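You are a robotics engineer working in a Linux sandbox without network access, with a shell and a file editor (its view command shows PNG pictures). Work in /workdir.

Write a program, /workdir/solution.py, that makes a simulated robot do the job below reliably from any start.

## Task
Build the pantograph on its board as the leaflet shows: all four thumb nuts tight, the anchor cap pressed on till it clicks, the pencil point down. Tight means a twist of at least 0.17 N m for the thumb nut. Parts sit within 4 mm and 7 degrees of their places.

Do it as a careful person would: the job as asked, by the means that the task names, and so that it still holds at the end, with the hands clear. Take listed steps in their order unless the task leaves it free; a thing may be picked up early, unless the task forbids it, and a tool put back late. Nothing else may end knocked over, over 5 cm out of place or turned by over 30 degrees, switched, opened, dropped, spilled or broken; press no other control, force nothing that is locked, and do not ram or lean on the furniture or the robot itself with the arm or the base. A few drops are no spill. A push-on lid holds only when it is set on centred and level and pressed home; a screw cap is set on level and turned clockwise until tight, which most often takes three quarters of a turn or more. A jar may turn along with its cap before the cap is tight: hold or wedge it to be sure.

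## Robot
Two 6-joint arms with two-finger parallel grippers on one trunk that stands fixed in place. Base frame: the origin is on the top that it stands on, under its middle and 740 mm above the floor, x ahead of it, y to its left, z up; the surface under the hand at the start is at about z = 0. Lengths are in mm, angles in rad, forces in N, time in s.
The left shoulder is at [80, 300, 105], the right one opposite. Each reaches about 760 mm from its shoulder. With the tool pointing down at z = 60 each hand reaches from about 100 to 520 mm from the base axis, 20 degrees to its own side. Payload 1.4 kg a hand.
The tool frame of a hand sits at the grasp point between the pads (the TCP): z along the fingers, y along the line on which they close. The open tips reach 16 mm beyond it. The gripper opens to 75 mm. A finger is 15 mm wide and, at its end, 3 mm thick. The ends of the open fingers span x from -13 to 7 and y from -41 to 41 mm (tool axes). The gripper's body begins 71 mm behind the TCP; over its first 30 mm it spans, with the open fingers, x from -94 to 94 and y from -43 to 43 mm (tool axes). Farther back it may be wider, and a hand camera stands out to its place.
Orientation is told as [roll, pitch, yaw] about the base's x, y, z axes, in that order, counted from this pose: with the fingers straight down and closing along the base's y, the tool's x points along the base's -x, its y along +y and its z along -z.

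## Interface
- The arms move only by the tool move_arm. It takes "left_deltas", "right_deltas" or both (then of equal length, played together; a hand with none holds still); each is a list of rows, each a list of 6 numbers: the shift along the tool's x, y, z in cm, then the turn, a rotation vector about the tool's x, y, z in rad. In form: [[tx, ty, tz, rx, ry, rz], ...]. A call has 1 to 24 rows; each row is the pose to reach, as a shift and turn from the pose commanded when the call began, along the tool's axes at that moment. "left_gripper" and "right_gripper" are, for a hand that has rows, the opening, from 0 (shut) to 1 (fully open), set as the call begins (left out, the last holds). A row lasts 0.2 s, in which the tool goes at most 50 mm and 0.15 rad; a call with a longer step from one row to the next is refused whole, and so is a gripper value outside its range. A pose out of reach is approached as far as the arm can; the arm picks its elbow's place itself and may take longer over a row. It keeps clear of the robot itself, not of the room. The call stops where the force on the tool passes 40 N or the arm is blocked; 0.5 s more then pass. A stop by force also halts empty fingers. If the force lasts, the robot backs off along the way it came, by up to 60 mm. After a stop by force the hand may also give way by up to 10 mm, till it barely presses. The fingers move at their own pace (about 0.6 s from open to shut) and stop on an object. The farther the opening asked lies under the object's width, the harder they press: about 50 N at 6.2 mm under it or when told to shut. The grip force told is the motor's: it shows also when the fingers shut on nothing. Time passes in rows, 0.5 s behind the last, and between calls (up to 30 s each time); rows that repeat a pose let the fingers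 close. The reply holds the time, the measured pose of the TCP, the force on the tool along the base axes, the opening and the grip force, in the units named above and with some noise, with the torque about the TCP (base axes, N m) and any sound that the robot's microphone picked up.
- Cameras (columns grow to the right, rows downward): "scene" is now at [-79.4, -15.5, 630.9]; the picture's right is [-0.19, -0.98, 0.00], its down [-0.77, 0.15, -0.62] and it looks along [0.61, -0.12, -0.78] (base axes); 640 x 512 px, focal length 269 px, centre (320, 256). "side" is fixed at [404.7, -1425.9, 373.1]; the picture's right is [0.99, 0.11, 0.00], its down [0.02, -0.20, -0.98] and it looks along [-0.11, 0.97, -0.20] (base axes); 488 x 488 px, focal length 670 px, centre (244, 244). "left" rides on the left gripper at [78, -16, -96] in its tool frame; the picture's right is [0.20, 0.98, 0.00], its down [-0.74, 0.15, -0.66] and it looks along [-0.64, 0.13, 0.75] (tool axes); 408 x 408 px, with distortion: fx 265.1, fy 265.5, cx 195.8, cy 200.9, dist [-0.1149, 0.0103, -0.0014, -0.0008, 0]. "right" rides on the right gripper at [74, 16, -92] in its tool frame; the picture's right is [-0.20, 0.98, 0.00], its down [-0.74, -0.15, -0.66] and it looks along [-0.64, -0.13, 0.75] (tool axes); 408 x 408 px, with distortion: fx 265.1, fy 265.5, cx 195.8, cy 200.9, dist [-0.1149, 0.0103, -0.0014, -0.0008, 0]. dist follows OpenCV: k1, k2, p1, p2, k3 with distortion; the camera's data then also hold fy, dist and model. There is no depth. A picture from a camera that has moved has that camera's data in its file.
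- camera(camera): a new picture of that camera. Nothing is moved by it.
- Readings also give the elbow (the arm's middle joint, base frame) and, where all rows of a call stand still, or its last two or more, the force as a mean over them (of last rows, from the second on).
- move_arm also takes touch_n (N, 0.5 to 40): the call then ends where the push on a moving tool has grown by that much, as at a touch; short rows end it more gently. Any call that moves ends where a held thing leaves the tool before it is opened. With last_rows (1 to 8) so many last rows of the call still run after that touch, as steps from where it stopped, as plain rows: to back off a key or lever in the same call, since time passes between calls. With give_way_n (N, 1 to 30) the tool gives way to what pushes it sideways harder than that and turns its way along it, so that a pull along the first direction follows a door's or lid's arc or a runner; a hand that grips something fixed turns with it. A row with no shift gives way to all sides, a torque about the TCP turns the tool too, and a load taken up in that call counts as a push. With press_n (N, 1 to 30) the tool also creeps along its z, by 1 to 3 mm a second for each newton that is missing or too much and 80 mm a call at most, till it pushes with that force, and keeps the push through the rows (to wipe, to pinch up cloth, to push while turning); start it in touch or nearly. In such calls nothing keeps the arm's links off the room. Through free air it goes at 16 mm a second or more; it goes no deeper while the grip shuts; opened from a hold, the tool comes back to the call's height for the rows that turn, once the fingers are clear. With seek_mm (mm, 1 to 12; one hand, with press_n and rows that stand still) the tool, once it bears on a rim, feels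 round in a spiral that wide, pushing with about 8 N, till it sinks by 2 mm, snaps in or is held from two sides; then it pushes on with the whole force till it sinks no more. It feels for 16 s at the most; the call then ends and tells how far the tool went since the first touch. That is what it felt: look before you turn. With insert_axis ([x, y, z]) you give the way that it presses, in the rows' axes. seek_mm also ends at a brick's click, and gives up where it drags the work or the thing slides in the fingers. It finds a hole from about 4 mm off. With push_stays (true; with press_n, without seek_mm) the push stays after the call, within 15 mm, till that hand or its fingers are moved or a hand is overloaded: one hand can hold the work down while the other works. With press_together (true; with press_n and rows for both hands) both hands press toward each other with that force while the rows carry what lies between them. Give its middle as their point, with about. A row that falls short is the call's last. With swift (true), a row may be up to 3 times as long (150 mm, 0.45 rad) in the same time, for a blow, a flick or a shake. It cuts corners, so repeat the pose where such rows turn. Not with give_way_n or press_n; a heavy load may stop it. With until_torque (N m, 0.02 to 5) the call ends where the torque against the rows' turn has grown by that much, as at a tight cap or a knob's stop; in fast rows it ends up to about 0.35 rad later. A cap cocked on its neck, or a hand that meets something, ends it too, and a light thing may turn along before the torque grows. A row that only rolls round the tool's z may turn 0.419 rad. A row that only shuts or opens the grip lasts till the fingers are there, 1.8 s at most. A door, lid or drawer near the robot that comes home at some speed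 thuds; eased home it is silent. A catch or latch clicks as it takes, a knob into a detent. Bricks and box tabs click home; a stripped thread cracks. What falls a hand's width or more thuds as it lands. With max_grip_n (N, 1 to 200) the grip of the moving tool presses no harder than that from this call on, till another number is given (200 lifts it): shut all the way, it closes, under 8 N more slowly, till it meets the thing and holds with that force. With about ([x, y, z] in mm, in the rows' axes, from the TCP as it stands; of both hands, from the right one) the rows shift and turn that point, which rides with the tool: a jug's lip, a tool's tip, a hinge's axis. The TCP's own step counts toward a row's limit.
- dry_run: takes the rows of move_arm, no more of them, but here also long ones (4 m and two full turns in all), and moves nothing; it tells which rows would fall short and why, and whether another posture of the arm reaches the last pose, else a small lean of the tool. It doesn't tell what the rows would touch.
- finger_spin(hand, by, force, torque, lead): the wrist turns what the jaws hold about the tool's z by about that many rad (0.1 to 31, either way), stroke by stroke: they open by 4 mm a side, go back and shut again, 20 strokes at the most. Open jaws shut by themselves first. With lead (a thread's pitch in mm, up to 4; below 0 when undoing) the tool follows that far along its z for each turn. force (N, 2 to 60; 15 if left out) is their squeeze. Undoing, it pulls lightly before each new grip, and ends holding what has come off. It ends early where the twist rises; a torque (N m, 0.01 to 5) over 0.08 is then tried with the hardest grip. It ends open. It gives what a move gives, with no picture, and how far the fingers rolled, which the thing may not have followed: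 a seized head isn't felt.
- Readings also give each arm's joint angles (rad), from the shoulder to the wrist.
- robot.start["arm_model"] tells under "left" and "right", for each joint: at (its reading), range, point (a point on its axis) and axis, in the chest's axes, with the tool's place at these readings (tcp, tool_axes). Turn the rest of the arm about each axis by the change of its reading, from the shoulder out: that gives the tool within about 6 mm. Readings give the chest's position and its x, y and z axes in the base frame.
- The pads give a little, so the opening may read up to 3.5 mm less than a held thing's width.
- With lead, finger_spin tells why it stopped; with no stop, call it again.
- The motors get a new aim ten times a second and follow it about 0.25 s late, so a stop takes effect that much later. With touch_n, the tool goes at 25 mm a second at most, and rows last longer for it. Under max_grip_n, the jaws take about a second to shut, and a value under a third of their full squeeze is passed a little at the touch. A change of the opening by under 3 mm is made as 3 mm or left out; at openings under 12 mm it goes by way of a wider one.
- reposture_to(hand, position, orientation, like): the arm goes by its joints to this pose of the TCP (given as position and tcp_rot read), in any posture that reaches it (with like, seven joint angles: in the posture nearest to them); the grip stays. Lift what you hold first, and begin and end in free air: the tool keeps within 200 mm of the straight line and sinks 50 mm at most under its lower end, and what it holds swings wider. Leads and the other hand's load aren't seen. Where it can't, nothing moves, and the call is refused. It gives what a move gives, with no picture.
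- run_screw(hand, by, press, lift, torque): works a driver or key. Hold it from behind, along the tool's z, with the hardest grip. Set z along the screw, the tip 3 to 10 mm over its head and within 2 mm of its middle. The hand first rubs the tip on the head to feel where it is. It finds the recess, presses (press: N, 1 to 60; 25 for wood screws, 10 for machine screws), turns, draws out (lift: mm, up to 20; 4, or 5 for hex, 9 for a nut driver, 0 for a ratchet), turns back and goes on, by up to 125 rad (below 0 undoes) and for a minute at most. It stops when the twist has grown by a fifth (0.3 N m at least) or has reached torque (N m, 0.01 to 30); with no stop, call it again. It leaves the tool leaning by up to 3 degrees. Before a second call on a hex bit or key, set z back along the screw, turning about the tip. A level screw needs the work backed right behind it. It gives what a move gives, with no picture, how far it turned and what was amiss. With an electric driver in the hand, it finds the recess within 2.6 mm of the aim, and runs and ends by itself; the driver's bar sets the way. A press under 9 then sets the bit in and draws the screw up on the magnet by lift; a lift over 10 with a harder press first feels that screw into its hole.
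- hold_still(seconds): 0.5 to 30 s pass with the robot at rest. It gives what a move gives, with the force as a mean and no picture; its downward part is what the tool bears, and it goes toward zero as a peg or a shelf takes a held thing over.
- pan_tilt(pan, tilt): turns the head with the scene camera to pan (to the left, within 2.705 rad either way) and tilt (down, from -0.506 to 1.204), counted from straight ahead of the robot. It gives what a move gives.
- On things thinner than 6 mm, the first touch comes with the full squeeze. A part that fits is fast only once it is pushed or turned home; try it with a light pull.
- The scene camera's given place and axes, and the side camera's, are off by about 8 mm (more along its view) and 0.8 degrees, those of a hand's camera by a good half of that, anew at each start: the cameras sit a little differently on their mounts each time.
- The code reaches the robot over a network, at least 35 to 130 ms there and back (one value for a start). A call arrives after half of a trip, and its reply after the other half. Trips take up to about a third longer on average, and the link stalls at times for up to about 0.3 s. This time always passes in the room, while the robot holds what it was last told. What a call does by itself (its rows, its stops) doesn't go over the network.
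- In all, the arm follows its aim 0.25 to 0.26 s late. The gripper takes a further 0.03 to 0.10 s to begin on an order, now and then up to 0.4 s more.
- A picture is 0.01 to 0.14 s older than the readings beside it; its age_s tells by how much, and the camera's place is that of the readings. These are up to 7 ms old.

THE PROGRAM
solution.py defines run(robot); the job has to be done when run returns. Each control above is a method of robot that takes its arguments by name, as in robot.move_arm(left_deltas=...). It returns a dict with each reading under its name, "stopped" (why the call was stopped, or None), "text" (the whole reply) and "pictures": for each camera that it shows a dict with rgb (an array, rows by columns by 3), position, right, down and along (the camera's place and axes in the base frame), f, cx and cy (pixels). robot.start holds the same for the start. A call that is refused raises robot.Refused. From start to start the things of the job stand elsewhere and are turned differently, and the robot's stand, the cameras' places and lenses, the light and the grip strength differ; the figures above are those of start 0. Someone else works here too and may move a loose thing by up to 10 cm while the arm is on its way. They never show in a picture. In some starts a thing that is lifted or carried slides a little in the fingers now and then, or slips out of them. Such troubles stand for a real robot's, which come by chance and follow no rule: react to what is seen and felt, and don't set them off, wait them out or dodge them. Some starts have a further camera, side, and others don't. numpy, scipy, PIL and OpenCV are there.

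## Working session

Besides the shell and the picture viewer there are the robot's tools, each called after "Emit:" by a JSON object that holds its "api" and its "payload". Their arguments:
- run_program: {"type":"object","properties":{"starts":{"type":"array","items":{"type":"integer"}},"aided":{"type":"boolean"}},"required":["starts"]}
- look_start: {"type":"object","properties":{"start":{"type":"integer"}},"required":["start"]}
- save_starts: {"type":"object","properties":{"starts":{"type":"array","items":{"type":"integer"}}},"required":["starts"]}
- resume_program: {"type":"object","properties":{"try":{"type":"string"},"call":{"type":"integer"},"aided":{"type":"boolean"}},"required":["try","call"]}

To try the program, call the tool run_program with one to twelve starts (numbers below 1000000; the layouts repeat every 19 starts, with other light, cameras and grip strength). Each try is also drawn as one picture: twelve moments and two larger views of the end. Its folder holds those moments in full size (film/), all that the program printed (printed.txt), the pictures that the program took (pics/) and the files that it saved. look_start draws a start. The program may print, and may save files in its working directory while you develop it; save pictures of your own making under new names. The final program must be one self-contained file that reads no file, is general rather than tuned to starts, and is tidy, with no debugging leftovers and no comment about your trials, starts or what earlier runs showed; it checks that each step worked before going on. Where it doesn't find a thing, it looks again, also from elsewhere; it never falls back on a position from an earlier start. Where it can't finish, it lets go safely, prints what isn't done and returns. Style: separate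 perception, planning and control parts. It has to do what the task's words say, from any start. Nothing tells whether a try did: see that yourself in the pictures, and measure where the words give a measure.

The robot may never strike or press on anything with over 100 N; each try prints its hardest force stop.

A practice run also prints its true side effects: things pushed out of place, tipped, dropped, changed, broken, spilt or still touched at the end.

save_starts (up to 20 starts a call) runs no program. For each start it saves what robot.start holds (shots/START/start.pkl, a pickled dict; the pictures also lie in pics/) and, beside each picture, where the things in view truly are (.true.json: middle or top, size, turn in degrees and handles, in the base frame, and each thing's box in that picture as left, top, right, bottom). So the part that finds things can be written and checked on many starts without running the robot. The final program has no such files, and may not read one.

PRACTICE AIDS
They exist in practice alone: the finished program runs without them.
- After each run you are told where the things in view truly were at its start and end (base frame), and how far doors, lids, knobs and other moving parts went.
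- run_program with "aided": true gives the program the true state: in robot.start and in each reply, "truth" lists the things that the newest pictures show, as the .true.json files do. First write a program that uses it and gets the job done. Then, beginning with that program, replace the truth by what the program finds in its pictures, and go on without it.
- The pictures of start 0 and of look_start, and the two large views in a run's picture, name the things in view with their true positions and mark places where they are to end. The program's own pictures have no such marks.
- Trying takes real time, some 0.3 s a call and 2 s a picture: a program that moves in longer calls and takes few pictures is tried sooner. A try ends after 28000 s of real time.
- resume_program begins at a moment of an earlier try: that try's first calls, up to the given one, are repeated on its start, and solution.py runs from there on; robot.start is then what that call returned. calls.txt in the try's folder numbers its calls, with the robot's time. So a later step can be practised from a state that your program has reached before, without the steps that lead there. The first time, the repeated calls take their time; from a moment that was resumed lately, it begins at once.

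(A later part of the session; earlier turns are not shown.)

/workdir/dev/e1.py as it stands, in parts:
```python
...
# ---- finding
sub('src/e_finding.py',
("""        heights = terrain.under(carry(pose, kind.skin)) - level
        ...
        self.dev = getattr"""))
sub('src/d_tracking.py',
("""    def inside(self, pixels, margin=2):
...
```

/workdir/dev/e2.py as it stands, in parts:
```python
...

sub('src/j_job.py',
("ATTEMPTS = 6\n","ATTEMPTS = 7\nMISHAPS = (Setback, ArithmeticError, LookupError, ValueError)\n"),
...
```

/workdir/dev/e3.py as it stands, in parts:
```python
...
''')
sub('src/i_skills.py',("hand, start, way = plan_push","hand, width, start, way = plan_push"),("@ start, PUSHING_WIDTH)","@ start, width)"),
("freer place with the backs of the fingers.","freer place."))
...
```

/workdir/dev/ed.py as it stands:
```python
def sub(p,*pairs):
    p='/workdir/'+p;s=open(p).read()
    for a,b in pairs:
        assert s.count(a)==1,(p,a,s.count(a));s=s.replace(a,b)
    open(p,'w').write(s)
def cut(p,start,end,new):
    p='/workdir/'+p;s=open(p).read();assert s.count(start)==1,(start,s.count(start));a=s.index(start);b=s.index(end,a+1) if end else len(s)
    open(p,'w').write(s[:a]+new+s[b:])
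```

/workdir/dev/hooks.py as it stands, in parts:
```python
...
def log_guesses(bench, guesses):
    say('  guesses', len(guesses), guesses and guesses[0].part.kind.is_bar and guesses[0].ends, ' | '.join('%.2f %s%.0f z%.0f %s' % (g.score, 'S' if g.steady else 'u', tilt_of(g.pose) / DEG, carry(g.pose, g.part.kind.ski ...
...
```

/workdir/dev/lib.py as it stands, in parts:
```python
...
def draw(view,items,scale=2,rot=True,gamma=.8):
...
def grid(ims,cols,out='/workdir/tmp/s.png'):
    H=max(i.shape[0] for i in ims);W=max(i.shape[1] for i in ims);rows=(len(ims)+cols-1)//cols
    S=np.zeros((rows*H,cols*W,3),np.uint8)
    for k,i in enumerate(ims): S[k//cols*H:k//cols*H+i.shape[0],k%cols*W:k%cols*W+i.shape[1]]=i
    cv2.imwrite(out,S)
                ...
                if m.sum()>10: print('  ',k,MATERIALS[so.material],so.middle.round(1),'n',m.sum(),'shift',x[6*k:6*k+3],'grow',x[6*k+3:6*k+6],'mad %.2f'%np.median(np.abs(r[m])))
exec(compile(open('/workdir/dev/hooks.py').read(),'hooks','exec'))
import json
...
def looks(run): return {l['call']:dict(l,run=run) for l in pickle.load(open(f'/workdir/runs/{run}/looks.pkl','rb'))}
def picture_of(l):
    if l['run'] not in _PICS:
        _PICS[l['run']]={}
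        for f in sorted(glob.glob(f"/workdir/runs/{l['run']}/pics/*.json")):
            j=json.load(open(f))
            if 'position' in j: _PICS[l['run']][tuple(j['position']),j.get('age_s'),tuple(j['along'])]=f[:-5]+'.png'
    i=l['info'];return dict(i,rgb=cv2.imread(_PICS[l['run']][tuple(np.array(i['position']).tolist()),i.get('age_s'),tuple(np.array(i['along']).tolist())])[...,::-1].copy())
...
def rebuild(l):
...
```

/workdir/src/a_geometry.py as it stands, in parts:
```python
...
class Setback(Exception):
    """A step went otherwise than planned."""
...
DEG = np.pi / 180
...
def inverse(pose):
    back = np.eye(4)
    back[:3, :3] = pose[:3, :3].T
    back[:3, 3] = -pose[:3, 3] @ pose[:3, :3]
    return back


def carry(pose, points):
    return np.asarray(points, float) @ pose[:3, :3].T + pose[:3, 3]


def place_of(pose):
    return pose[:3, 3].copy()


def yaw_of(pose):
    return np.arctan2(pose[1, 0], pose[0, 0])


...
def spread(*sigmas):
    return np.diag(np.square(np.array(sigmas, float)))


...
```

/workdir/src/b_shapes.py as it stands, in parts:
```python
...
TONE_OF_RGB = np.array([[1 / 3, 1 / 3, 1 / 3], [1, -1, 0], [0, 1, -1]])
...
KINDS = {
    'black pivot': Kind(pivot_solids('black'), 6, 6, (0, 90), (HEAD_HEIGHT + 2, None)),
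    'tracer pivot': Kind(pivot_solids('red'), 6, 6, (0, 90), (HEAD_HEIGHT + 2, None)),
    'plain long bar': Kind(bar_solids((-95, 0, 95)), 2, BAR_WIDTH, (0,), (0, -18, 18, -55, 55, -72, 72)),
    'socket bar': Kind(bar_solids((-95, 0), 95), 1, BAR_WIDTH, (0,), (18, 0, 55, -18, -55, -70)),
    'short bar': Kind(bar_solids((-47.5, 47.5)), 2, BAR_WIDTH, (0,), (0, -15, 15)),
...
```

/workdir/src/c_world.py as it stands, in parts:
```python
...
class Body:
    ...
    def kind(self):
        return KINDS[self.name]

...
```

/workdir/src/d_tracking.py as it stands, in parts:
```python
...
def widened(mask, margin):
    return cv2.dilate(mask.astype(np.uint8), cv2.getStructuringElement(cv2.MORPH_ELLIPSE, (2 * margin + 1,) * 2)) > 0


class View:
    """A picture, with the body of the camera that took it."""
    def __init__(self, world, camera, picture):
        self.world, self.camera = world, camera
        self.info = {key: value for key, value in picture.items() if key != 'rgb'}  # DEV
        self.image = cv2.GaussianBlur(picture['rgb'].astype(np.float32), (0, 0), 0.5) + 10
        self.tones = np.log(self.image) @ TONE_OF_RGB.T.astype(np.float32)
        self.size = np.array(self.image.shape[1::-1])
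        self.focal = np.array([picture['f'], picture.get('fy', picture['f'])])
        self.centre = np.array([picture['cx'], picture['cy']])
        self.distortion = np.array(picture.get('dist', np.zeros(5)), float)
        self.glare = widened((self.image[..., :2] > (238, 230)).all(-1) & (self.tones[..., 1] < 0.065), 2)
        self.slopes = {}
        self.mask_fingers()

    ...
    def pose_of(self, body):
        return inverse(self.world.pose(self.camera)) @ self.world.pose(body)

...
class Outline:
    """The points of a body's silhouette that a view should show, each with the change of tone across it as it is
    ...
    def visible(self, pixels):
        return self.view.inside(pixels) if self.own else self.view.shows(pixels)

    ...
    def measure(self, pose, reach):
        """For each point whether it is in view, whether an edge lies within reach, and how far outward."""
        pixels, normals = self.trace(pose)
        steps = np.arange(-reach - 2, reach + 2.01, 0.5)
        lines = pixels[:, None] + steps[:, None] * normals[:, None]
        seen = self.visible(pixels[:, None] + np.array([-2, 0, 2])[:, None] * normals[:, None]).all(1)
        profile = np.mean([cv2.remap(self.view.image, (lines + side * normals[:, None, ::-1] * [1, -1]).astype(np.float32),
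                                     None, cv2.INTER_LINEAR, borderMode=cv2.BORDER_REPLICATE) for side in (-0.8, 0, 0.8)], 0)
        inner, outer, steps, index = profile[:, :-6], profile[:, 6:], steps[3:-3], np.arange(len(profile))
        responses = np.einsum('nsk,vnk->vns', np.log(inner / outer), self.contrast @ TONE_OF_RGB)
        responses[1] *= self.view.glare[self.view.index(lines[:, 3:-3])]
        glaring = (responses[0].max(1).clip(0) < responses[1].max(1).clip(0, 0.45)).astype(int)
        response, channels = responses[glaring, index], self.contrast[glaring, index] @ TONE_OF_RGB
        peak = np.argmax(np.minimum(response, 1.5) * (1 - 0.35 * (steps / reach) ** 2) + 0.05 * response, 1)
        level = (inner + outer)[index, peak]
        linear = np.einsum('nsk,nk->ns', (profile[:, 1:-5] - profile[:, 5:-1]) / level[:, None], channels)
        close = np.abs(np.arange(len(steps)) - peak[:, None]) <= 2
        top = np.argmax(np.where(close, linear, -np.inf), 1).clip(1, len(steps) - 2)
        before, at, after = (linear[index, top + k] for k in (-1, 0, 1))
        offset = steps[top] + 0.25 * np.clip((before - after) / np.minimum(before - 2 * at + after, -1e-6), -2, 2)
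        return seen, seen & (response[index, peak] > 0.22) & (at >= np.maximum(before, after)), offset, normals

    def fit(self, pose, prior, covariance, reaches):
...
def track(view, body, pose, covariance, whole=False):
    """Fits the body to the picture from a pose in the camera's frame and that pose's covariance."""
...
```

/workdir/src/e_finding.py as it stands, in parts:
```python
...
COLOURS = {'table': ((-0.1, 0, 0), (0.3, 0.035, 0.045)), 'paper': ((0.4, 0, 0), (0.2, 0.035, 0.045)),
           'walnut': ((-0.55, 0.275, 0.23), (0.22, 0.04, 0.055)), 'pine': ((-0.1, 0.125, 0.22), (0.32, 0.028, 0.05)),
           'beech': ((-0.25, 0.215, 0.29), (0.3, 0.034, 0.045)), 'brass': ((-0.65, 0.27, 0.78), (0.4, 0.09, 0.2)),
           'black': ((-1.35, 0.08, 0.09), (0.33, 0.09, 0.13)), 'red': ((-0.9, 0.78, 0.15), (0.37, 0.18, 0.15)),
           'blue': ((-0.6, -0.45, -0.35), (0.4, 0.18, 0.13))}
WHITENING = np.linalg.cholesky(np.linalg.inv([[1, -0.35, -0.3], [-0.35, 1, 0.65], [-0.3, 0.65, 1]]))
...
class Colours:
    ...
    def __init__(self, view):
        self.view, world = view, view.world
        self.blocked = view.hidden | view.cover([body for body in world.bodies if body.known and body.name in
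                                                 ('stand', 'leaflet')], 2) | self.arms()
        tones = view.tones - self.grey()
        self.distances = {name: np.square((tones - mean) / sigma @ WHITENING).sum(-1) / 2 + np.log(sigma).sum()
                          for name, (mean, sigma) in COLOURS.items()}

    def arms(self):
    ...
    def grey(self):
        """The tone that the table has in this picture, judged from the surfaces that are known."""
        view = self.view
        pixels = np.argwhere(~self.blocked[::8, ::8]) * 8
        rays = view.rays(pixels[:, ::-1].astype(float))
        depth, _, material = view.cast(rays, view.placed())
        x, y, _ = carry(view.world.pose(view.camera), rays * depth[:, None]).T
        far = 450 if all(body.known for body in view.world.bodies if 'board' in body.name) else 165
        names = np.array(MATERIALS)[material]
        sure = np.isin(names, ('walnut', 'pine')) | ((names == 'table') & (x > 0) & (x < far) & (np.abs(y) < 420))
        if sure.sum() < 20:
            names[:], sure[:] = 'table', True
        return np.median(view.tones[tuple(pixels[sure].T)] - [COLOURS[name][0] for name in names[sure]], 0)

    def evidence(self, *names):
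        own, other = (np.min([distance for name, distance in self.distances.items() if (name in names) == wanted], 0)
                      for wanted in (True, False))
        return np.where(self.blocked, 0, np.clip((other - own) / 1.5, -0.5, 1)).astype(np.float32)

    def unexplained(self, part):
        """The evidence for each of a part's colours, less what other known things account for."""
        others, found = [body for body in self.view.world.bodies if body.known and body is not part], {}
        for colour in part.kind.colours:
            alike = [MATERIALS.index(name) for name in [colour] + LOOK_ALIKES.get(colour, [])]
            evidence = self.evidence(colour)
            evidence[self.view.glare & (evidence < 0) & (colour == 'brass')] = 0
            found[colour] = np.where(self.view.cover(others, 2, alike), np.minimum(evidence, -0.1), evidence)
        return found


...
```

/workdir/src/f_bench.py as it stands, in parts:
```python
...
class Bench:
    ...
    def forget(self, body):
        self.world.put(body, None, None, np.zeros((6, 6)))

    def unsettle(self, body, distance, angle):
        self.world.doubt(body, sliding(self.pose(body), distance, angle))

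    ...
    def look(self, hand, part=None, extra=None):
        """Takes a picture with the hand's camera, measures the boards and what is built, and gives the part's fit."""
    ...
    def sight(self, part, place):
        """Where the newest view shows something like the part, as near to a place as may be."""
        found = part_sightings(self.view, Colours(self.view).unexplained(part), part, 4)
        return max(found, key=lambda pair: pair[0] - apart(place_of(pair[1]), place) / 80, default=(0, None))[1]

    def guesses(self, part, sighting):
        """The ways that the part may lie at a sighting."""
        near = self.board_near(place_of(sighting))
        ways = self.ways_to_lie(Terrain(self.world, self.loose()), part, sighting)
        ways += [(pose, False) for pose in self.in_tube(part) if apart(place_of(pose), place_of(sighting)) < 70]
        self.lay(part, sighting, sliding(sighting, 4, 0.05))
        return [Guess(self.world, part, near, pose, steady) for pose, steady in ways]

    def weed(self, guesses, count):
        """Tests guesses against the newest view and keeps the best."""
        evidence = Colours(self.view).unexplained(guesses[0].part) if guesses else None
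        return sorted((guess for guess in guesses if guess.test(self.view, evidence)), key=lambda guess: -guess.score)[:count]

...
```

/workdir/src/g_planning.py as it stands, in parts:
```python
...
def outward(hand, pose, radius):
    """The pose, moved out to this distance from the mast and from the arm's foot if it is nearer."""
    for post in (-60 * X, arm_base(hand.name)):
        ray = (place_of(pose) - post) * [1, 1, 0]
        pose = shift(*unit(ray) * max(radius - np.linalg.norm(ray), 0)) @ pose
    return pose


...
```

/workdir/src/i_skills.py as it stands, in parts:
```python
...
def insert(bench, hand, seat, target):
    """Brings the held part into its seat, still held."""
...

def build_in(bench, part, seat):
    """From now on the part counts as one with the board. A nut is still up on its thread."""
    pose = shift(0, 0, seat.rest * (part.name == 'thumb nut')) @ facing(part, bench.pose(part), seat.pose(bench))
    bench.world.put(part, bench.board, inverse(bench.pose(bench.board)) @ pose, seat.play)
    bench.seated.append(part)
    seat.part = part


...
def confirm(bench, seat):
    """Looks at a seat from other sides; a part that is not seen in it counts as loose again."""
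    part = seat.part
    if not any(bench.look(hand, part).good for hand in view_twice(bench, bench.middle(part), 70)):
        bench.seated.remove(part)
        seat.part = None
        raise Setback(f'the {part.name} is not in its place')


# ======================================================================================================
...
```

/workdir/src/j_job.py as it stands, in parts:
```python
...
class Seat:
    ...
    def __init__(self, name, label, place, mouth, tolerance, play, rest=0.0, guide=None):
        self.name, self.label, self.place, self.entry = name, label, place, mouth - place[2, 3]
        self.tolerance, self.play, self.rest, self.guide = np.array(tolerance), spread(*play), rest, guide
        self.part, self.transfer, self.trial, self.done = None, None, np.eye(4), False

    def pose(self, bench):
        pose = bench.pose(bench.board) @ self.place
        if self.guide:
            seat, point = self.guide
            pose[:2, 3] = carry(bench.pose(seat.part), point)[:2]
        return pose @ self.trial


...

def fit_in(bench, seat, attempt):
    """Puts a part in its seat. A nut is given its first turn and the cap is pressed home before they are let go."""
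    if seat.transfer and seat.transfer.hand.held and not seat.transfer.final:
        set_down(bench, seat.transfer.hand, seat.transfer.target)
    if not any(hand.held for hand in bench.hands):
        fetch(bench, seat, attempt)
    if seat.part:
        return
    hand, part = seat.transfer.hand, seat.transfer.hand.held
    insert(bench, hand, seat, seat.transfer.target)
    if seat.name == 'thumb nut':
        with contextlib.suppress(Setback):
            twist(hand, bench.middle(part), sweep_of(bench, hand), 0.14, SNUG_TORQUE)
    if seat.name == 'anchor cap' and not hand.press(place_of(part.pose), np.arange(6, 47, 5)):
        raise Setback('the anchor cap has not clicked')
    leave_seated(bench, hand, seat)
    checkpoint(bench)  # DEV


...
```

View /workdir/tmp/s.png

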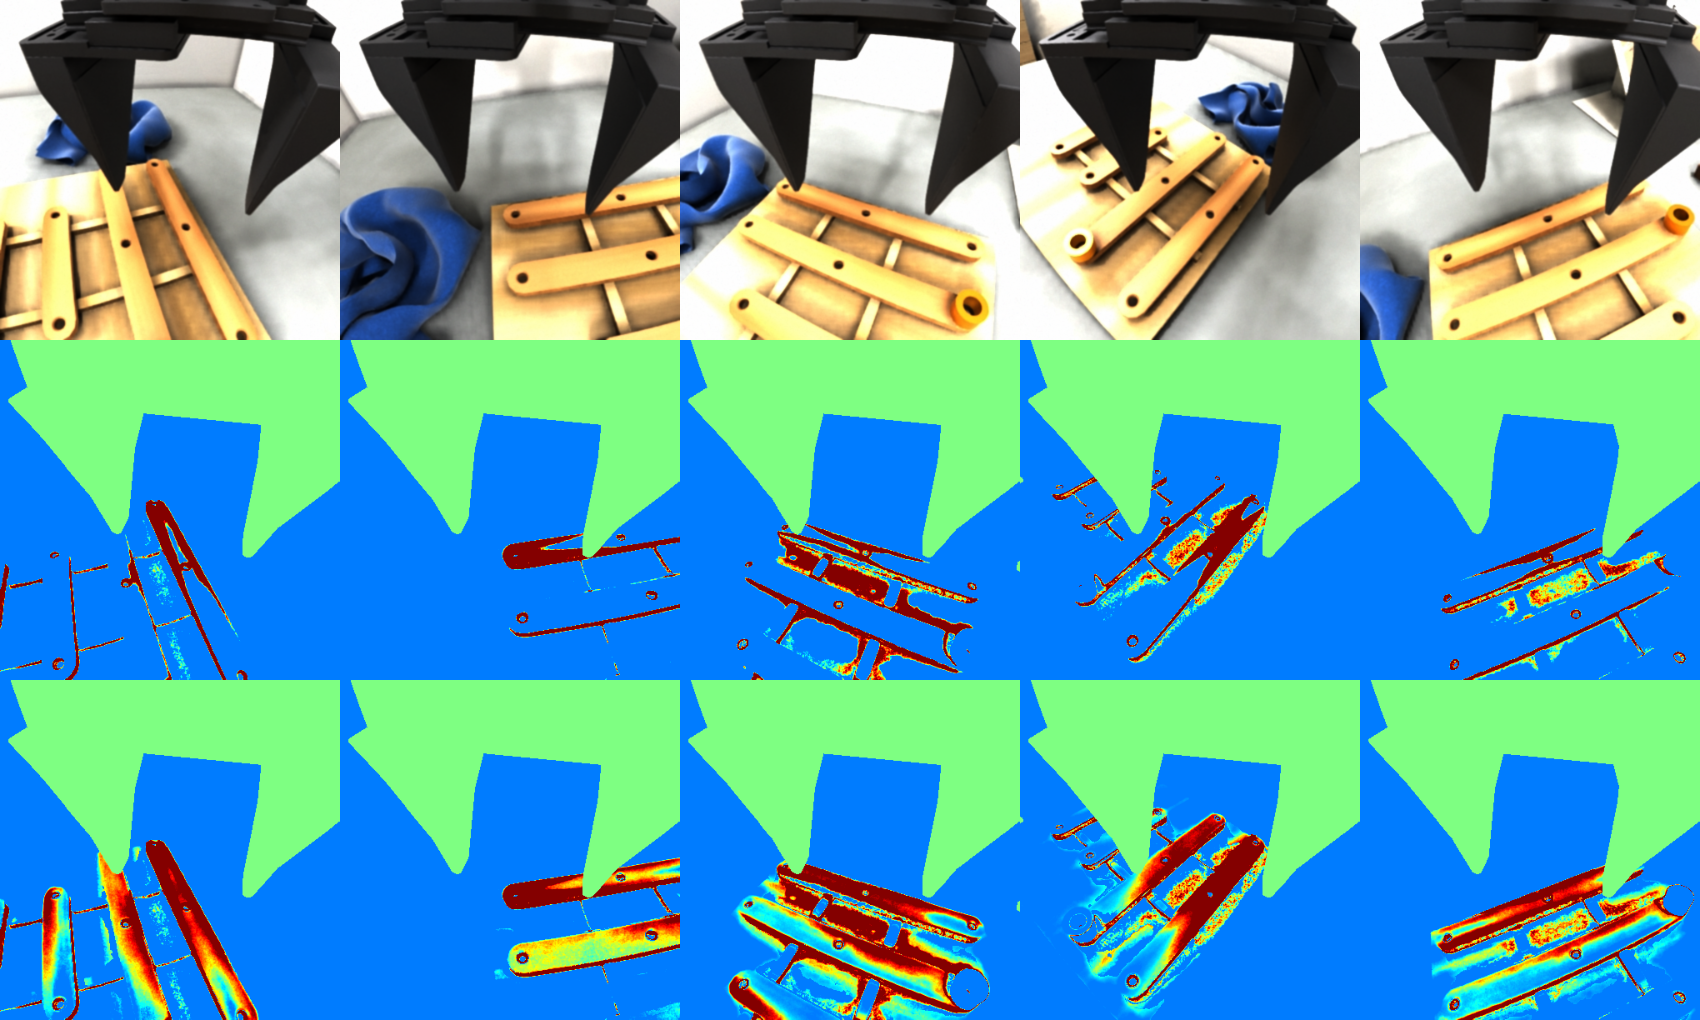

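```bash
cd /workdir/dev; cat > /tmp/e.py <<'EOF'
import sys;sys.path.insert(0,'/workdir/dev')
from ed import *
sub('src/d_tracking.py',
("""        self.glare = widened(""","""        self.clipped = self.image > 258
        self.glare = widened("""),
("""        \"\"\"For each point whether it is in view, whether an edge lies within reach, and how far outward.\"\"\"
""","""        \"\"\"For each point whether it can be seen, whether an edge lies within reach, and how far outward. An edge that
        is not found where the picture is overexposed does not count.\"\"\"
"""),
("""        seen = self.visible(pixels[:, None] + np.array([-2, 0, 2])[:, None] * normals[:, None]).all(1)
""","""        beside = pixels[:, None] + np.array([-2, 0, 2])[:, None] * normals[:, None]
        seen, washed_out = self.visible(beside).all(1), self.view.clipped[self.view.index(beside)].any(-1).sum(1) > 1
"""),
("""        return seen, seen & (response[index, peak] > 0.22) & (at >= np.maximum(before, after)), offset, normals
""","""        found = seen & (response[index, peak] > 0.22) & (at >= np.maximum(before, after))
        return found | (seen & ~washed_out), found, offset, normals
"""))
sub('src/e_finding.py',
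("""        self.distances = {name: np.square((tones - mean) / sigma @ WHITENING).sum(-1) / 2 + np.log(sigma).sum()
                          for name, (mean, sigma) in COLOURS.items()}
""","""        self.distances = {name: self.distance(tones - mean, sigma) for name, (mean, sigma) in COLOURS.items()}

    def distance(self, difference, sigma):
        \"\"\"How unlike a material the pixels are. A channel that is clipped may truly be as much brighter as suits it.\"\"\"
        misfit, axes = difference / sigma @ WHITENING, TONE_OF_RGB.T / sigma @ WHITENING
        some = self.view.clipped.any(-1)
        least, free, more = misfit[some], self.view.clipped[some], np.zeros((some.sum(), 3))
        for k in [0, 1, 2] * 6:
            more[:, k] = np.maximum(more[:, k] - (least + more @ axes) @ axes[k] / (axes[k] @ axes[k]), 0) * free[:, k]
        misfit[some] += more @ axes
        return np.square(misfit).sum(-1) / 2 + np.log(sigma).sum()
"""),
("""        if sure.sum() < 20:
            names[:], sure[:] = 'table', True
        return np.median(view.tones[tuple(pixels[sure].T)] - [COLOURS[name][0] for name in names[sure]], 0)
""","""        if sure.sum() < 20:
            names[:], sure[:] = 'table', True
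        index = tuple(pixels[sure].T)
        greys, true = view.tones[index] - [COLOURS[name][0] for name in names[sure]], ~view.clipped[index].any(-1)
        return np.r_[np.median(greys[:, 0]), np.median(greys[true | (true.sum() < 10), 1:], 0)]
"""),
("""            evidence[self.view.glare & (evidence < 0) & (colour == 'brass')] = 0
""","""            unsure = {'brass': self.view.glare, 'beech': self.view.clipped.any(-1)}.get(colour, False)
            evidence[unsure & (evidence < 0)] = 0
"""))
sub('src/i_skills.py',
("""    bench.seated.append(part)
    seat.part = part
""","""    bench.seated.append(part)
    seat.part, seat.confirmed = part, True
"""),
("""    build_in(bench, part, seat)
    bench.unsettle(bench.board, 1, 0.005)
    if not bench.look(hand, part).good:
        confirm(bench, seat)
""","""    build_in(bench, part, seat)
    seat.confirmed = False
    bench.unsettle(bench.board, 1, 0.005)
    seat.confirmed = bench.look(hand, part).good
"""),
("""        raise Setback(f'the {part.name} is not in its place')
""","""        raise Setback(f'the {part.name} is not in its place')
    seat.confirmed = True
"""))
sub('src/j_job.py',
("""self.part, self.transfer, self.trial, self.done = None, None, np.eye(4), False""","""self.part, self.transfer, self.trial, self.confirmed, self.done = None, None, np.eye(4), False, False"""),
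("""        fit_in(bench, seat, attempt)
    if seat.name == 'thumb nut':
""","""        fit_in(bench, seat, attempt)
    if not seat.confirmed:
        confirm(bench, seat)
    if seat.name == 'thumb nut':
"""))
EOF
python3 /tmp/e.py; cat >> lib.py <<'EOF'
def bench_of(l,W=None):
    """a Bench for one recorded look; with W (an earlier one's bench) only the camera, fingers and boards are moved"""
    if W is None:
        W,v=rebuild(l);B=object.__new__(Bench);B.world=W;n=lambda s:[b for b in W.bodies if b.name==s][0]
        B.board,B.rack,B.tray,B.stand,B.leaflet=map(n,('pantograph board','bar board','pivot board','stand','leaflet'));B.boards=[B.board,B.rack,B.tray]
        B.parts=[b for b in W.bodies if b.name in KINDS];B.seated=[p for p in B.parts if p.parent is B.board];B.hands=[];B.view=v;return B
    B=W
    for b,(n,p,par) in zip(B.world.bodies,l['bodies']):
        if n not in KINDS and p is not None: b.pose=inverse(B.world.pose(b.parent))@p
    B.view=View(B.world,B.world.bodies[l['cam']],picture_of(l));return B
EOF
cat > x5.py <<'EOF'
exec(open('lib.py').read())
say=print
L=looks('041_start79');T=L[277]
place=[carry(p,KINDS[n].middle) for n,p,_ in T['bodies'] if n=='plain long bar'][0]
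ims=[]
for a,b in((265,267),(269,271),(279,281),(283,285),(287,289)):
    B=bench_of(L[a]);part=[p for p in B.parts if p.name=='plain long bar'][0];B.forget(part)
    f=track(B.view,B.rack,B.view.pose_of(B.rack),spread(1,1,1,.01,.01,.01));print(a,'rack q %.2f n %.0f'%(f.quality,f.expected))
    s=B.sight(part,place);print('  sight',None if s is None else (place_of(s)-place,yaw_of(s)/DEG))
    if s is None: continue
    g=B.weed(B.guesses(part,s),12);log_guesses(B,g)
    if g: ims.append(draw(B.view,[(part,B.view.pose_of(g[0].near)@g[0].pose)],1,True,2))
    bench_of(L[b],B);g=B.weed(g,12);log_guesses(B,g)
    if g: ims.append(draw(B.view,[(part,B.view.pose_of(g[0].near)@g[0].pose)],1,True,2))
grid(ims,4)
EOF
python3 x5.py
```

```text
265 rack q 0.88 n 49
  sight (array([ 3.76, 14.65, -5.  ]), np.float64(92.0))
  guesses 2 [0. 1. 0. 1.] 0.92 u2 z26 [((0.94), 0.9)] | 0.51 S0 z18 [((0.48), 0.43)]
  guesses 2 [0. 2. 0. 2.] 0.93 u1 z27 [((0.94), 0.9), ((0.97), 0.92)] | 0.68 S0 z17 [((0.48), 0.43), ((0.94), 0.63)]
269 rack q 0.93 n 39
  sight (array([ 3.76,  7.15, -5.  ]), np.float64(92.0))
  guesses 4 [0. 1. 0. 1.] 1.01 S0 z28 [((0.97), 0.94)] | 0.95 u3 z27 [((0.97), 0.92)] | 0.95 u4 z26 [((0.97), 0.92)] | 0.86 S0 z18 [((0.76), 0.83)]
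  guesses 4 [0. 2. 0. 2.] 1.01 S0 z27 [((0.97), 0.94), ((0.96), 0.95)] | 0.95 u3 z26 [((0.97), 0.92), ((0.96), 0.93)] | 0.94 u3 z27 [((0.97), 0.92), ((0.94), 0.93)] | 0.81 S2 z18 [((0.76), 0.83), ((0.74), 0.9)]
279 rack q 0.82 n 48
  sight (array([ 3.76,  7.15, -5.  ]), np.float64(92.0))
  guesses 0 [] 
  guesses 0 [] 
283 rack q 0.82 n 43
  sight (array([ 3.76,  7.15, -5.  ]), np.float64(96.0))
  guesses 4 [1. 1. 0. 0.] 0.95 S1 z26 [((0.89), 0.88)] | 0.89 u1 z25 [((0.91), 0.88)] | 0.89 u1 z26 [((0.9), 0.88)] | 0.83 S2 z16 [((0.72), 0.84)]
  guesses 4 [1. 1. 0. 0.] 0.98 S0 z27 [((0.89), 0.88), ((0.98), 0.92)] | 0.92 u2 z26 [((0.91), 0.88), ((0.98), 0.91)] | 0.92 u2 z26 [((0.9), 0.88), ((0.98), 0.91)] | 0.81 S2 z22 [((0.72), 0.84), ((0.92), 0.91)]
287 rack q 0.96 n 66
  sight (array([  8.76, -30.35,  -5.  ]), np.float64(92.0))
  guesses 4 [0. 0. 0. 0.] 0.96 S0 z26 [((0.93), 0.86)] | 0.91 u1 z28 [((0.93), 0.9)] | 0.59 S0 z0 [((0.85), 0.22)] | 0.57 u1 z4 [((0.92), 0.21)]
  guesses 4 [0. 1. 0. 0.] 0.95 S0 z26 [((0.93), 0.86), ((0.95), 0.83)] | 0.91 u1 z28 [((0.93), 0.9), ((0.97), 0.85)] | -0.42 S0 z0 [((0.85), 0.22), ((0.0), -1.0)] | -0.46 u1 z4 [((0.92), 0.21), ((0.0), -0.99)]
```

```bash
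cd /workdir/dev; cat > x6.py <<'EOF'
exec(open('lib.py').read())
L=looks('041_start79');T=L[277]
place=[carry(p,KINDS[n].middle) for n,p,_ in T['bodies'] if n=='plain long bar'][0]
B=bench_of(L[279]);part=[p for p in B.parts if p.name=='plain long bar'][0];B.forget(part)
print([(p.name,place_of(B.pose(p))) for p in B.parts if p.known and p.kind.is_bar], place_of(B.rack.pose))
s=B.sight(part,place);g=B.guesses(part,s);print(len(g))
for x in g:
    pose=B.view.pose_of(x.near)@x.pose;print(place_of(B.pose(x.near)@x.pose),len(Outline(B.view,part,pose).points))
    f=track(B.view,part,pose,x.covariance);print(f.quality,f.information is None)
EOF
python3 x6.py
```

```text
[('socket bar', array([309.08, 542.8 ,  26.  ])), ('short bar', array([254.59, 539.36,  26.  ])), ('short bar', array([200.1 , 527.95,  26.  ]))] [283.65 546.45   0.  ]
2
[385.44 560.36   0.  ] 0
0.0 True
[385.44 560.36   0.  ] 0
0.0 True
```

```bash
cd /workdir/dev; ./lg 041_83 1290 1800 'line up|offset|drift|found|  *look|twist|CHECK|gripped|in hand' 230 | head -70
```

```text
1304.0 c753 nut [ 0.91 -0.35 0.24 2.21 -19.66 -0. ] true-est [-0.3 0.8] low 45.0/45.0 tilt 0/1
1329.5 c764 STOPPED stopped in row 14 (right hand): the torque grew by the amount asked; the commanded pose is now the measured one
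1331.4 c767 nut [ 0.84 -0.5 0.01 9.52 -19.85 -0. ] true-est [-0.1 0.8] low 45.0/44.8 tilt 0/1
1352.1 c779 STOPPED stopped in row 8 (right hand): the torque grew by the amount asked; the commanded pose is now the measured one
1354.1 c781 proof [0.11, -0.04, 0.29] lag -42 turned 0.9
1355.2 c782 proof [0.11, 0.03, 0.32] lag -45 turned 1.6
1356.4 c783 proof [0.07, 0.02, 0.32] lag -46 turned 2.4
1357.6 c784 proof [0.09, 0.05, 0.36] lag -41 turned 3.6
1358.5 c786 nut [ 0.91 -0.16 -0.37 10.64 -12.43 -0. ] true-est [-0.5 -0.3] low 45.0/44.5 tilt 0/1
1361.0 c787 DONE thumb nut on the top pivot 1
1364.3 c789 guesses 12 False 0.89 u120 z-3 [((0.83), 0.95)] | 0.89 u119 z-4 [((0.82), 0.95)] | 0.87 S90 z-0 [((0.69), 0.92)] | 0.85 S90 z-0 [((0.65), 0.92)]
1373.5 c791 guesses 12 False 0.83 S90 z1 [((0.69), 0.92), ((0.57), 0.9)] | 0.82 S90 z1 [((0.65), 0.92), ((0.57), 0.9)] | 0.81 S90 z0 [((0.56), 0.92), ((0.66), 0.86)] | 0.80 S90 z1 [((0.59), 0.92), ((0.55), 0.91)]
1373.5 c791 ADOPTED thumb nut true-est [0.7 2.3] low -5.0/0.0 tilt 90/90
1373.5 c791 PUSH thumb nut cost 11.8 right width 12.0 from [ 342.14 -216.33 12.1 ] tip [23.81 -0.94 20.2 ] z [ 0. 0. -1.] by [-39.97 1.58 0. ]
1396.8 c805 guesses 12 False 0.84 u73 z-3 [((0.75), 0.93)] | 0.83 u116 z-3 [((0.73), 0.93)] | 0.82 u127 z-3 [((0.73), 0.91)] | 0.81 u128 z-3 [((0.71), 0.91)]
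1405.6 c808 guesses 12 False 0.79 S90 z1 [((0.54), 0.89), ((0.62), 0.86)] | 0.78 u91 z-1 [((0.75), 0.93), ((0.52), 0.91)] | 0.77 u53 z-4 [((0.7), 0.92), ((0.75), 0.71)] | 0.77 u109 z-3 [((0.73), 0.93), ((0.56), 0.84)]
1405.6 c808 ADOPTED thumb nut true-est [-0.4 2.2] low -5.0/0.0 tilt 90/90
1405.6 c808 PUSH thumb nut cost 12.3 right width 12.0 from [ 341.11 -216.81 12.1 ] tip [22.51 -7. 20.2 ] z [ 0. 0. -1.] by [-28.65 8.91 0. ]
1424.8 c819 guesses 12 False 0.84 S90 z-1 [((0.66), 0.91)] | 0.81 u72 z-4 [((0.69), 0.93)] | 0.80 u102 z-4 [((0.68), 0.92)] | 0.79 S90 z-0 [((0.61), 0.85)]
1431.8 c821 guesses 12 False 0.79 S90 z0 [((0.66), 0.91), ((0.46), 0.89)] | 0.76 u102 z-2 [((0.68), 0.92), ((0.56), 0.9)] | 0.76 S91 z-1 [((0.61), 0.85), ((0.46), 0.88)] | 0.71 u74 z-2 [((0.69), 0.93), ((0.49), 0.75)]
1431.8 c821 ADOPTED thumb nut true-est [-0.8 1.1] low -5.0/0.0 tilt 90/90
1431.8 c821 PUSH thumb nut cost 7.7 right width 12.0 from [ 325.77 -215.64 12.1 ] tip [23.99 2.05 6. ] z [ 0. 0. -1.] by [-39.97 1.58 0. ]
1455.1 c835 guesses 12 False 0.82 S90 z-0 [((0.59), 0.93)] | 0.81 S90 z-0 [((0.57), 0.93)] | 0.80 u107 z-5 [((0.68), 0.92)] | 0.76 S90 z-0 [((0.62), 0.79)]
1465.4 c839 guesses 12 False 0.75 S90 z1 [((0.59), 0.93), ((0.36), 0.88)] | 0.74 u105 z-1 [((0.68), 0.92), ((0.5), 0.87)] | 0.74 S90 z-0 [((0.66), 0.74), ((0.57), 0.75)] | 0.73 S90 z1 [((0.57), 0.93), ((0.32), 0.87)]
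1465.4 c839 ADOPTED thumb nut true-est [ 0. -0.2] low -5.0/0.0 tilt 90/90
1465.4 c839 PUSH thumb nut cost 7.1 right width 12.0 from [ 297.97 -214.19 12.1 ] tip [23.98 2.05 6. ] z [ 0. 0. -1.] by [-29.98 1.19 0. ]
1489.6 c851 guesses 12 False 0.83 S90 z-0 [((0.63), 0.9)] | 0.82 S90 z0 [((0.59), 0.92)] | 0.75 S90 z-0 [((0.53), 0.85)] | 0.74 S90 z-0 [((0.58), 0.78)]
1501.2 c855 guesses 12 False 0.76 S90 z1 [((0.59), 0.92), ((0.43), 0.86)] | 0.75 S90 z1 [((0.63), 0.9), ((0.39), 0.86)] | 0.72 S90 z0 [((0.54), 0.81), ((0.5), 0.78)] | 0.72 S90 z-1 [((0.58), 0.78), ((0.51), 0.76)]
1501.2 c855 ADOPTED thumb nut true-est [0.2 0.5] low -5.0/0.0 tilt 90/90
1501.2 c855 PUSH thumb nut cost 8.6 right width 12.0 from [ 279.87 -212.88 12.1 ] tip [24.01 2.05 6. ] z [ 0. 0. -1.] by [-29.98 1.19 0. ]
1527.3 c867 guesses 12 False 0.94 S90 z-0 [((0.85), 0.91)] | 0.88 S90 z-0 [((0.74), 0.91)] | 0.85 S90 z-0 [((0.72), 0.86)] | 0.82 S90 z0 [((0.63), 0.88)]
1541.1 c871 guesses 12 False 0.85 S90 z0 [((0.85), 0.91), ((0.5), 0.9)] | 0.81 S90 z0 [((0.59), 0.89), ((0.66), 0.87)] | 0.80 S90 z-0 [((0.72), 0.86), ((0.56), 0.8)] | 0.79 S90 z1 [((0.74), 0.91), ((0.37), 0.9)]
1541.1 c871 ADOPTED thumb nut true-est [-1.2 0.5] low -5.0/0.0 tilt 90/90
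1541.1 c871 PUSH thumb nut cost 11.3 right width 12.0 from [ 259.19 -213.05 12.1 ] tip [23.98 2.06 6. ] z [ 0. 0. -1.] by [-29.98 1.18 0. ]
1570.6 c884 guesses 12 False 0.83 S90 z0 [((0.63), 0.92)] | 0.83 S90 z0 [((0.62), 0.92)] | 0.82 S90 z0 [((0.6), 0.91)] | 0.76 u122 z1 [((0.73), 0.8)]
1584.7 c888 guesses 12 False 0.82 S90 z-0 [((0.63), 0.92), ((0.67), 0.83)] | 0.82 S90 z-0 [((0.62), 0.92), ((0.66), 0.83)] | 0.81 S90 z-0 [((0.6), 0.91), ((0.67), 0.83)] | 0.76 u88 z-1 [((0.6), 0.88), ((0.74), 0.82)]
1584.7 c888 ADOPTED thumb nut true-est [0.2 0.4] low -5.0/0.0 tilt 90/90
1584.7 c888 PUSH thumb nut cost 10.8 right width 0 from [ 237.79 -211.62 12.1 ] tip [-23.35 6.92 6. ] z [ 0. 0. -1.] by [29.98 -1.18 0. ]
1605.4 c899 guesses 12 False 0.92 S90 z-0 [((0.83), 0.89)] | 0.84 u48 z-2 [((0.78), 0.89)] | 0.81 S90 z-1 [((0.62), 0.87)] | 0.79 u110 z-5 [((0.67), 0.91)]
1616.6 c903 guesses 12 False 0.83 S90 z-2 [((0.83), 0.89), ((0.55), 0.86)] | 0.76 u104 z-3 [((0.67), 0.91), ((0.62), 0.86)] | 0.76 S91 z-0 [((0.57), 0.85), ((0.54), 0.83)] | 0.73 S90 z-0 [((0.62), 0.87), ((0.36), 0.82)]
1616.6 c903 ADOPTED thumb nut true-est [-1. 1.7] low -5.0/-0.0 tilt 90/90
1616.6 c903 PUSH thumb nut cost 10.8 right width 0 from [ 258.11 -209.07 12.1 ] tip [-22.7 3.89 6. ] z [ 0. 0. -1.] by [39.97 -1.57 0. ]
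1632.6 c909 MOVED pivot board [ 1.38 0.06 -0.25 -0.49 0.16 5.68]
1645.6 c917 guesses 12 False 0.84 S90 z-0 [((0.68), 0.87)] | 0.83 S90 z-0 [((0.69), 0.85)] | 0.80 S90 z-0 [((0.62), 0.86)] | 0.76 u107 z-3 [((0.65), 0.88)]
1654.9 c920 guesses 12 False 0.80 S90 z-0 [((0.68), 0.87), ((0.56), 0.84)] | 0.79 S90 z-0 [((0.69), 0.85), ((0.57), 0.84)] | 0.77 S90 z-1 [((0.54), 0.86), ((0.55), 0.88)] | 0.73 S90 z-0 [((0.51), 0.81), ((0.53), 0.81)]
1654.9 c920 ADOPTED thumb nut true-est [-3.4 0.3] low -5.0/0.0 tilt 90/90
1654.9 c920 PUSH thumb nut cost 7.8 right width 12.0 from [ 289.91 -207.89 12.11] tip [25.54 -0.91 6.01] z [ 0.38 0.15 -0.91] by [-29.98 1.07 0. ]
1672.0 c929 SETBACK the thumb nut could not be brought to its place
1681.6 c934 guesses 12 False 0.81 u9 z3 [((0.73), 0.9)] | 0.80 u10 z4 [((0.7), 0.9)] | 0.78 u15 z5 [((0.67), 0.89)] | 0.78 u11 z3 [((0.66), 0.9)]
1693.9 c938 guesses 12 False 0.82 S90 z-2 [((0.65), 0.7), ((0.78), 0.92)] | 0.79 u9 z-1 [((0.73), 0.9), ((0.66), 0.87)] | 0.79 S0 z1 [((0.57), 0.86), ((0.55), 0.92)] | 0.73 u7 z-0 [((0.7), 0.9), ((0.46), 0.88)]
1693.9 c938 ADOPTED thumb nut true-est [-0.3 -2.6] low 0.0/-0.0 tilt 0/90
1693.9 c938 PUSH thumb nut cost 9.9 right width 0 from [ 258.58 -205.71 12.06] tip [-23.77 3.87 6. ] z [ 0. 0. -1.] by [29.98 -1.09 0. ]
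1717.2 c951 guesses 12 False 0.91 u11 z-1 [((0.96), 0.86)] | 0.91 u11 z-0 [((0.96), 0.85)] | 0.90 u15 z1 [((0.88), 0.91)] | 0.89 S0 z-0 [((0.78), 0.89)]
1726.7 c954 guesses 12 False 0.82 S0 z1 [((0.78), 0.89), ((0.53), 0.85)] | 0.80 u10 z-1 [((0.96), 0.85), ((0.53), 0.84)] | 0.80 u10 z-1 [((0.96), 0.86), ((0.51), 0.85)] | 0.79 S90 z-1 [((0.79), 0.87), ((0.61), 0.65)]
1726.7 c954 ADOPTED thumb nut true-est [-0.2 -1.4] low 0.0/0.0 tilt 0/0
1726.7 c954 PLAN thumb nut cost 11.0 take 9.4 direct 11.0 right final grip [ 0. 0. 19.] lean -0 q [ 0.26 -0.1 0.77 -0.71 0.03 -1.77] [ 0.83 0.26 0.19 -0.49 0.04 1.25]
1746.6 c964 before grip true-est [-0.5 -1.1] low 0.0/-0.1 tilt 0/0
1751.1 c968 grip check [-0.29 0.01 0.66 0.14 -2.82 0.54] true-est [-0.5 -1.2] low 19.0/19.1 tilt 0/0
1771.4 c974 grip check [-0.16 0.01 0.21 0.61 -5.92 -0. ] true-est [-0.4 0.3] low 78.0/79.1 tilt 0/1
1779.7 c981 sunk 1.5
1791.0 c988 SEATED thumb nut [-0.19 0.12 6.15 1.33 -9.62 0. ] true-est [ 0.7 -0.9] low 50.0/50.9 tilt 0/1
1791.0 c988 STROKE right 195.0 [ 0.83 0.24 0.17 -0.46 0.04 1.33]
```

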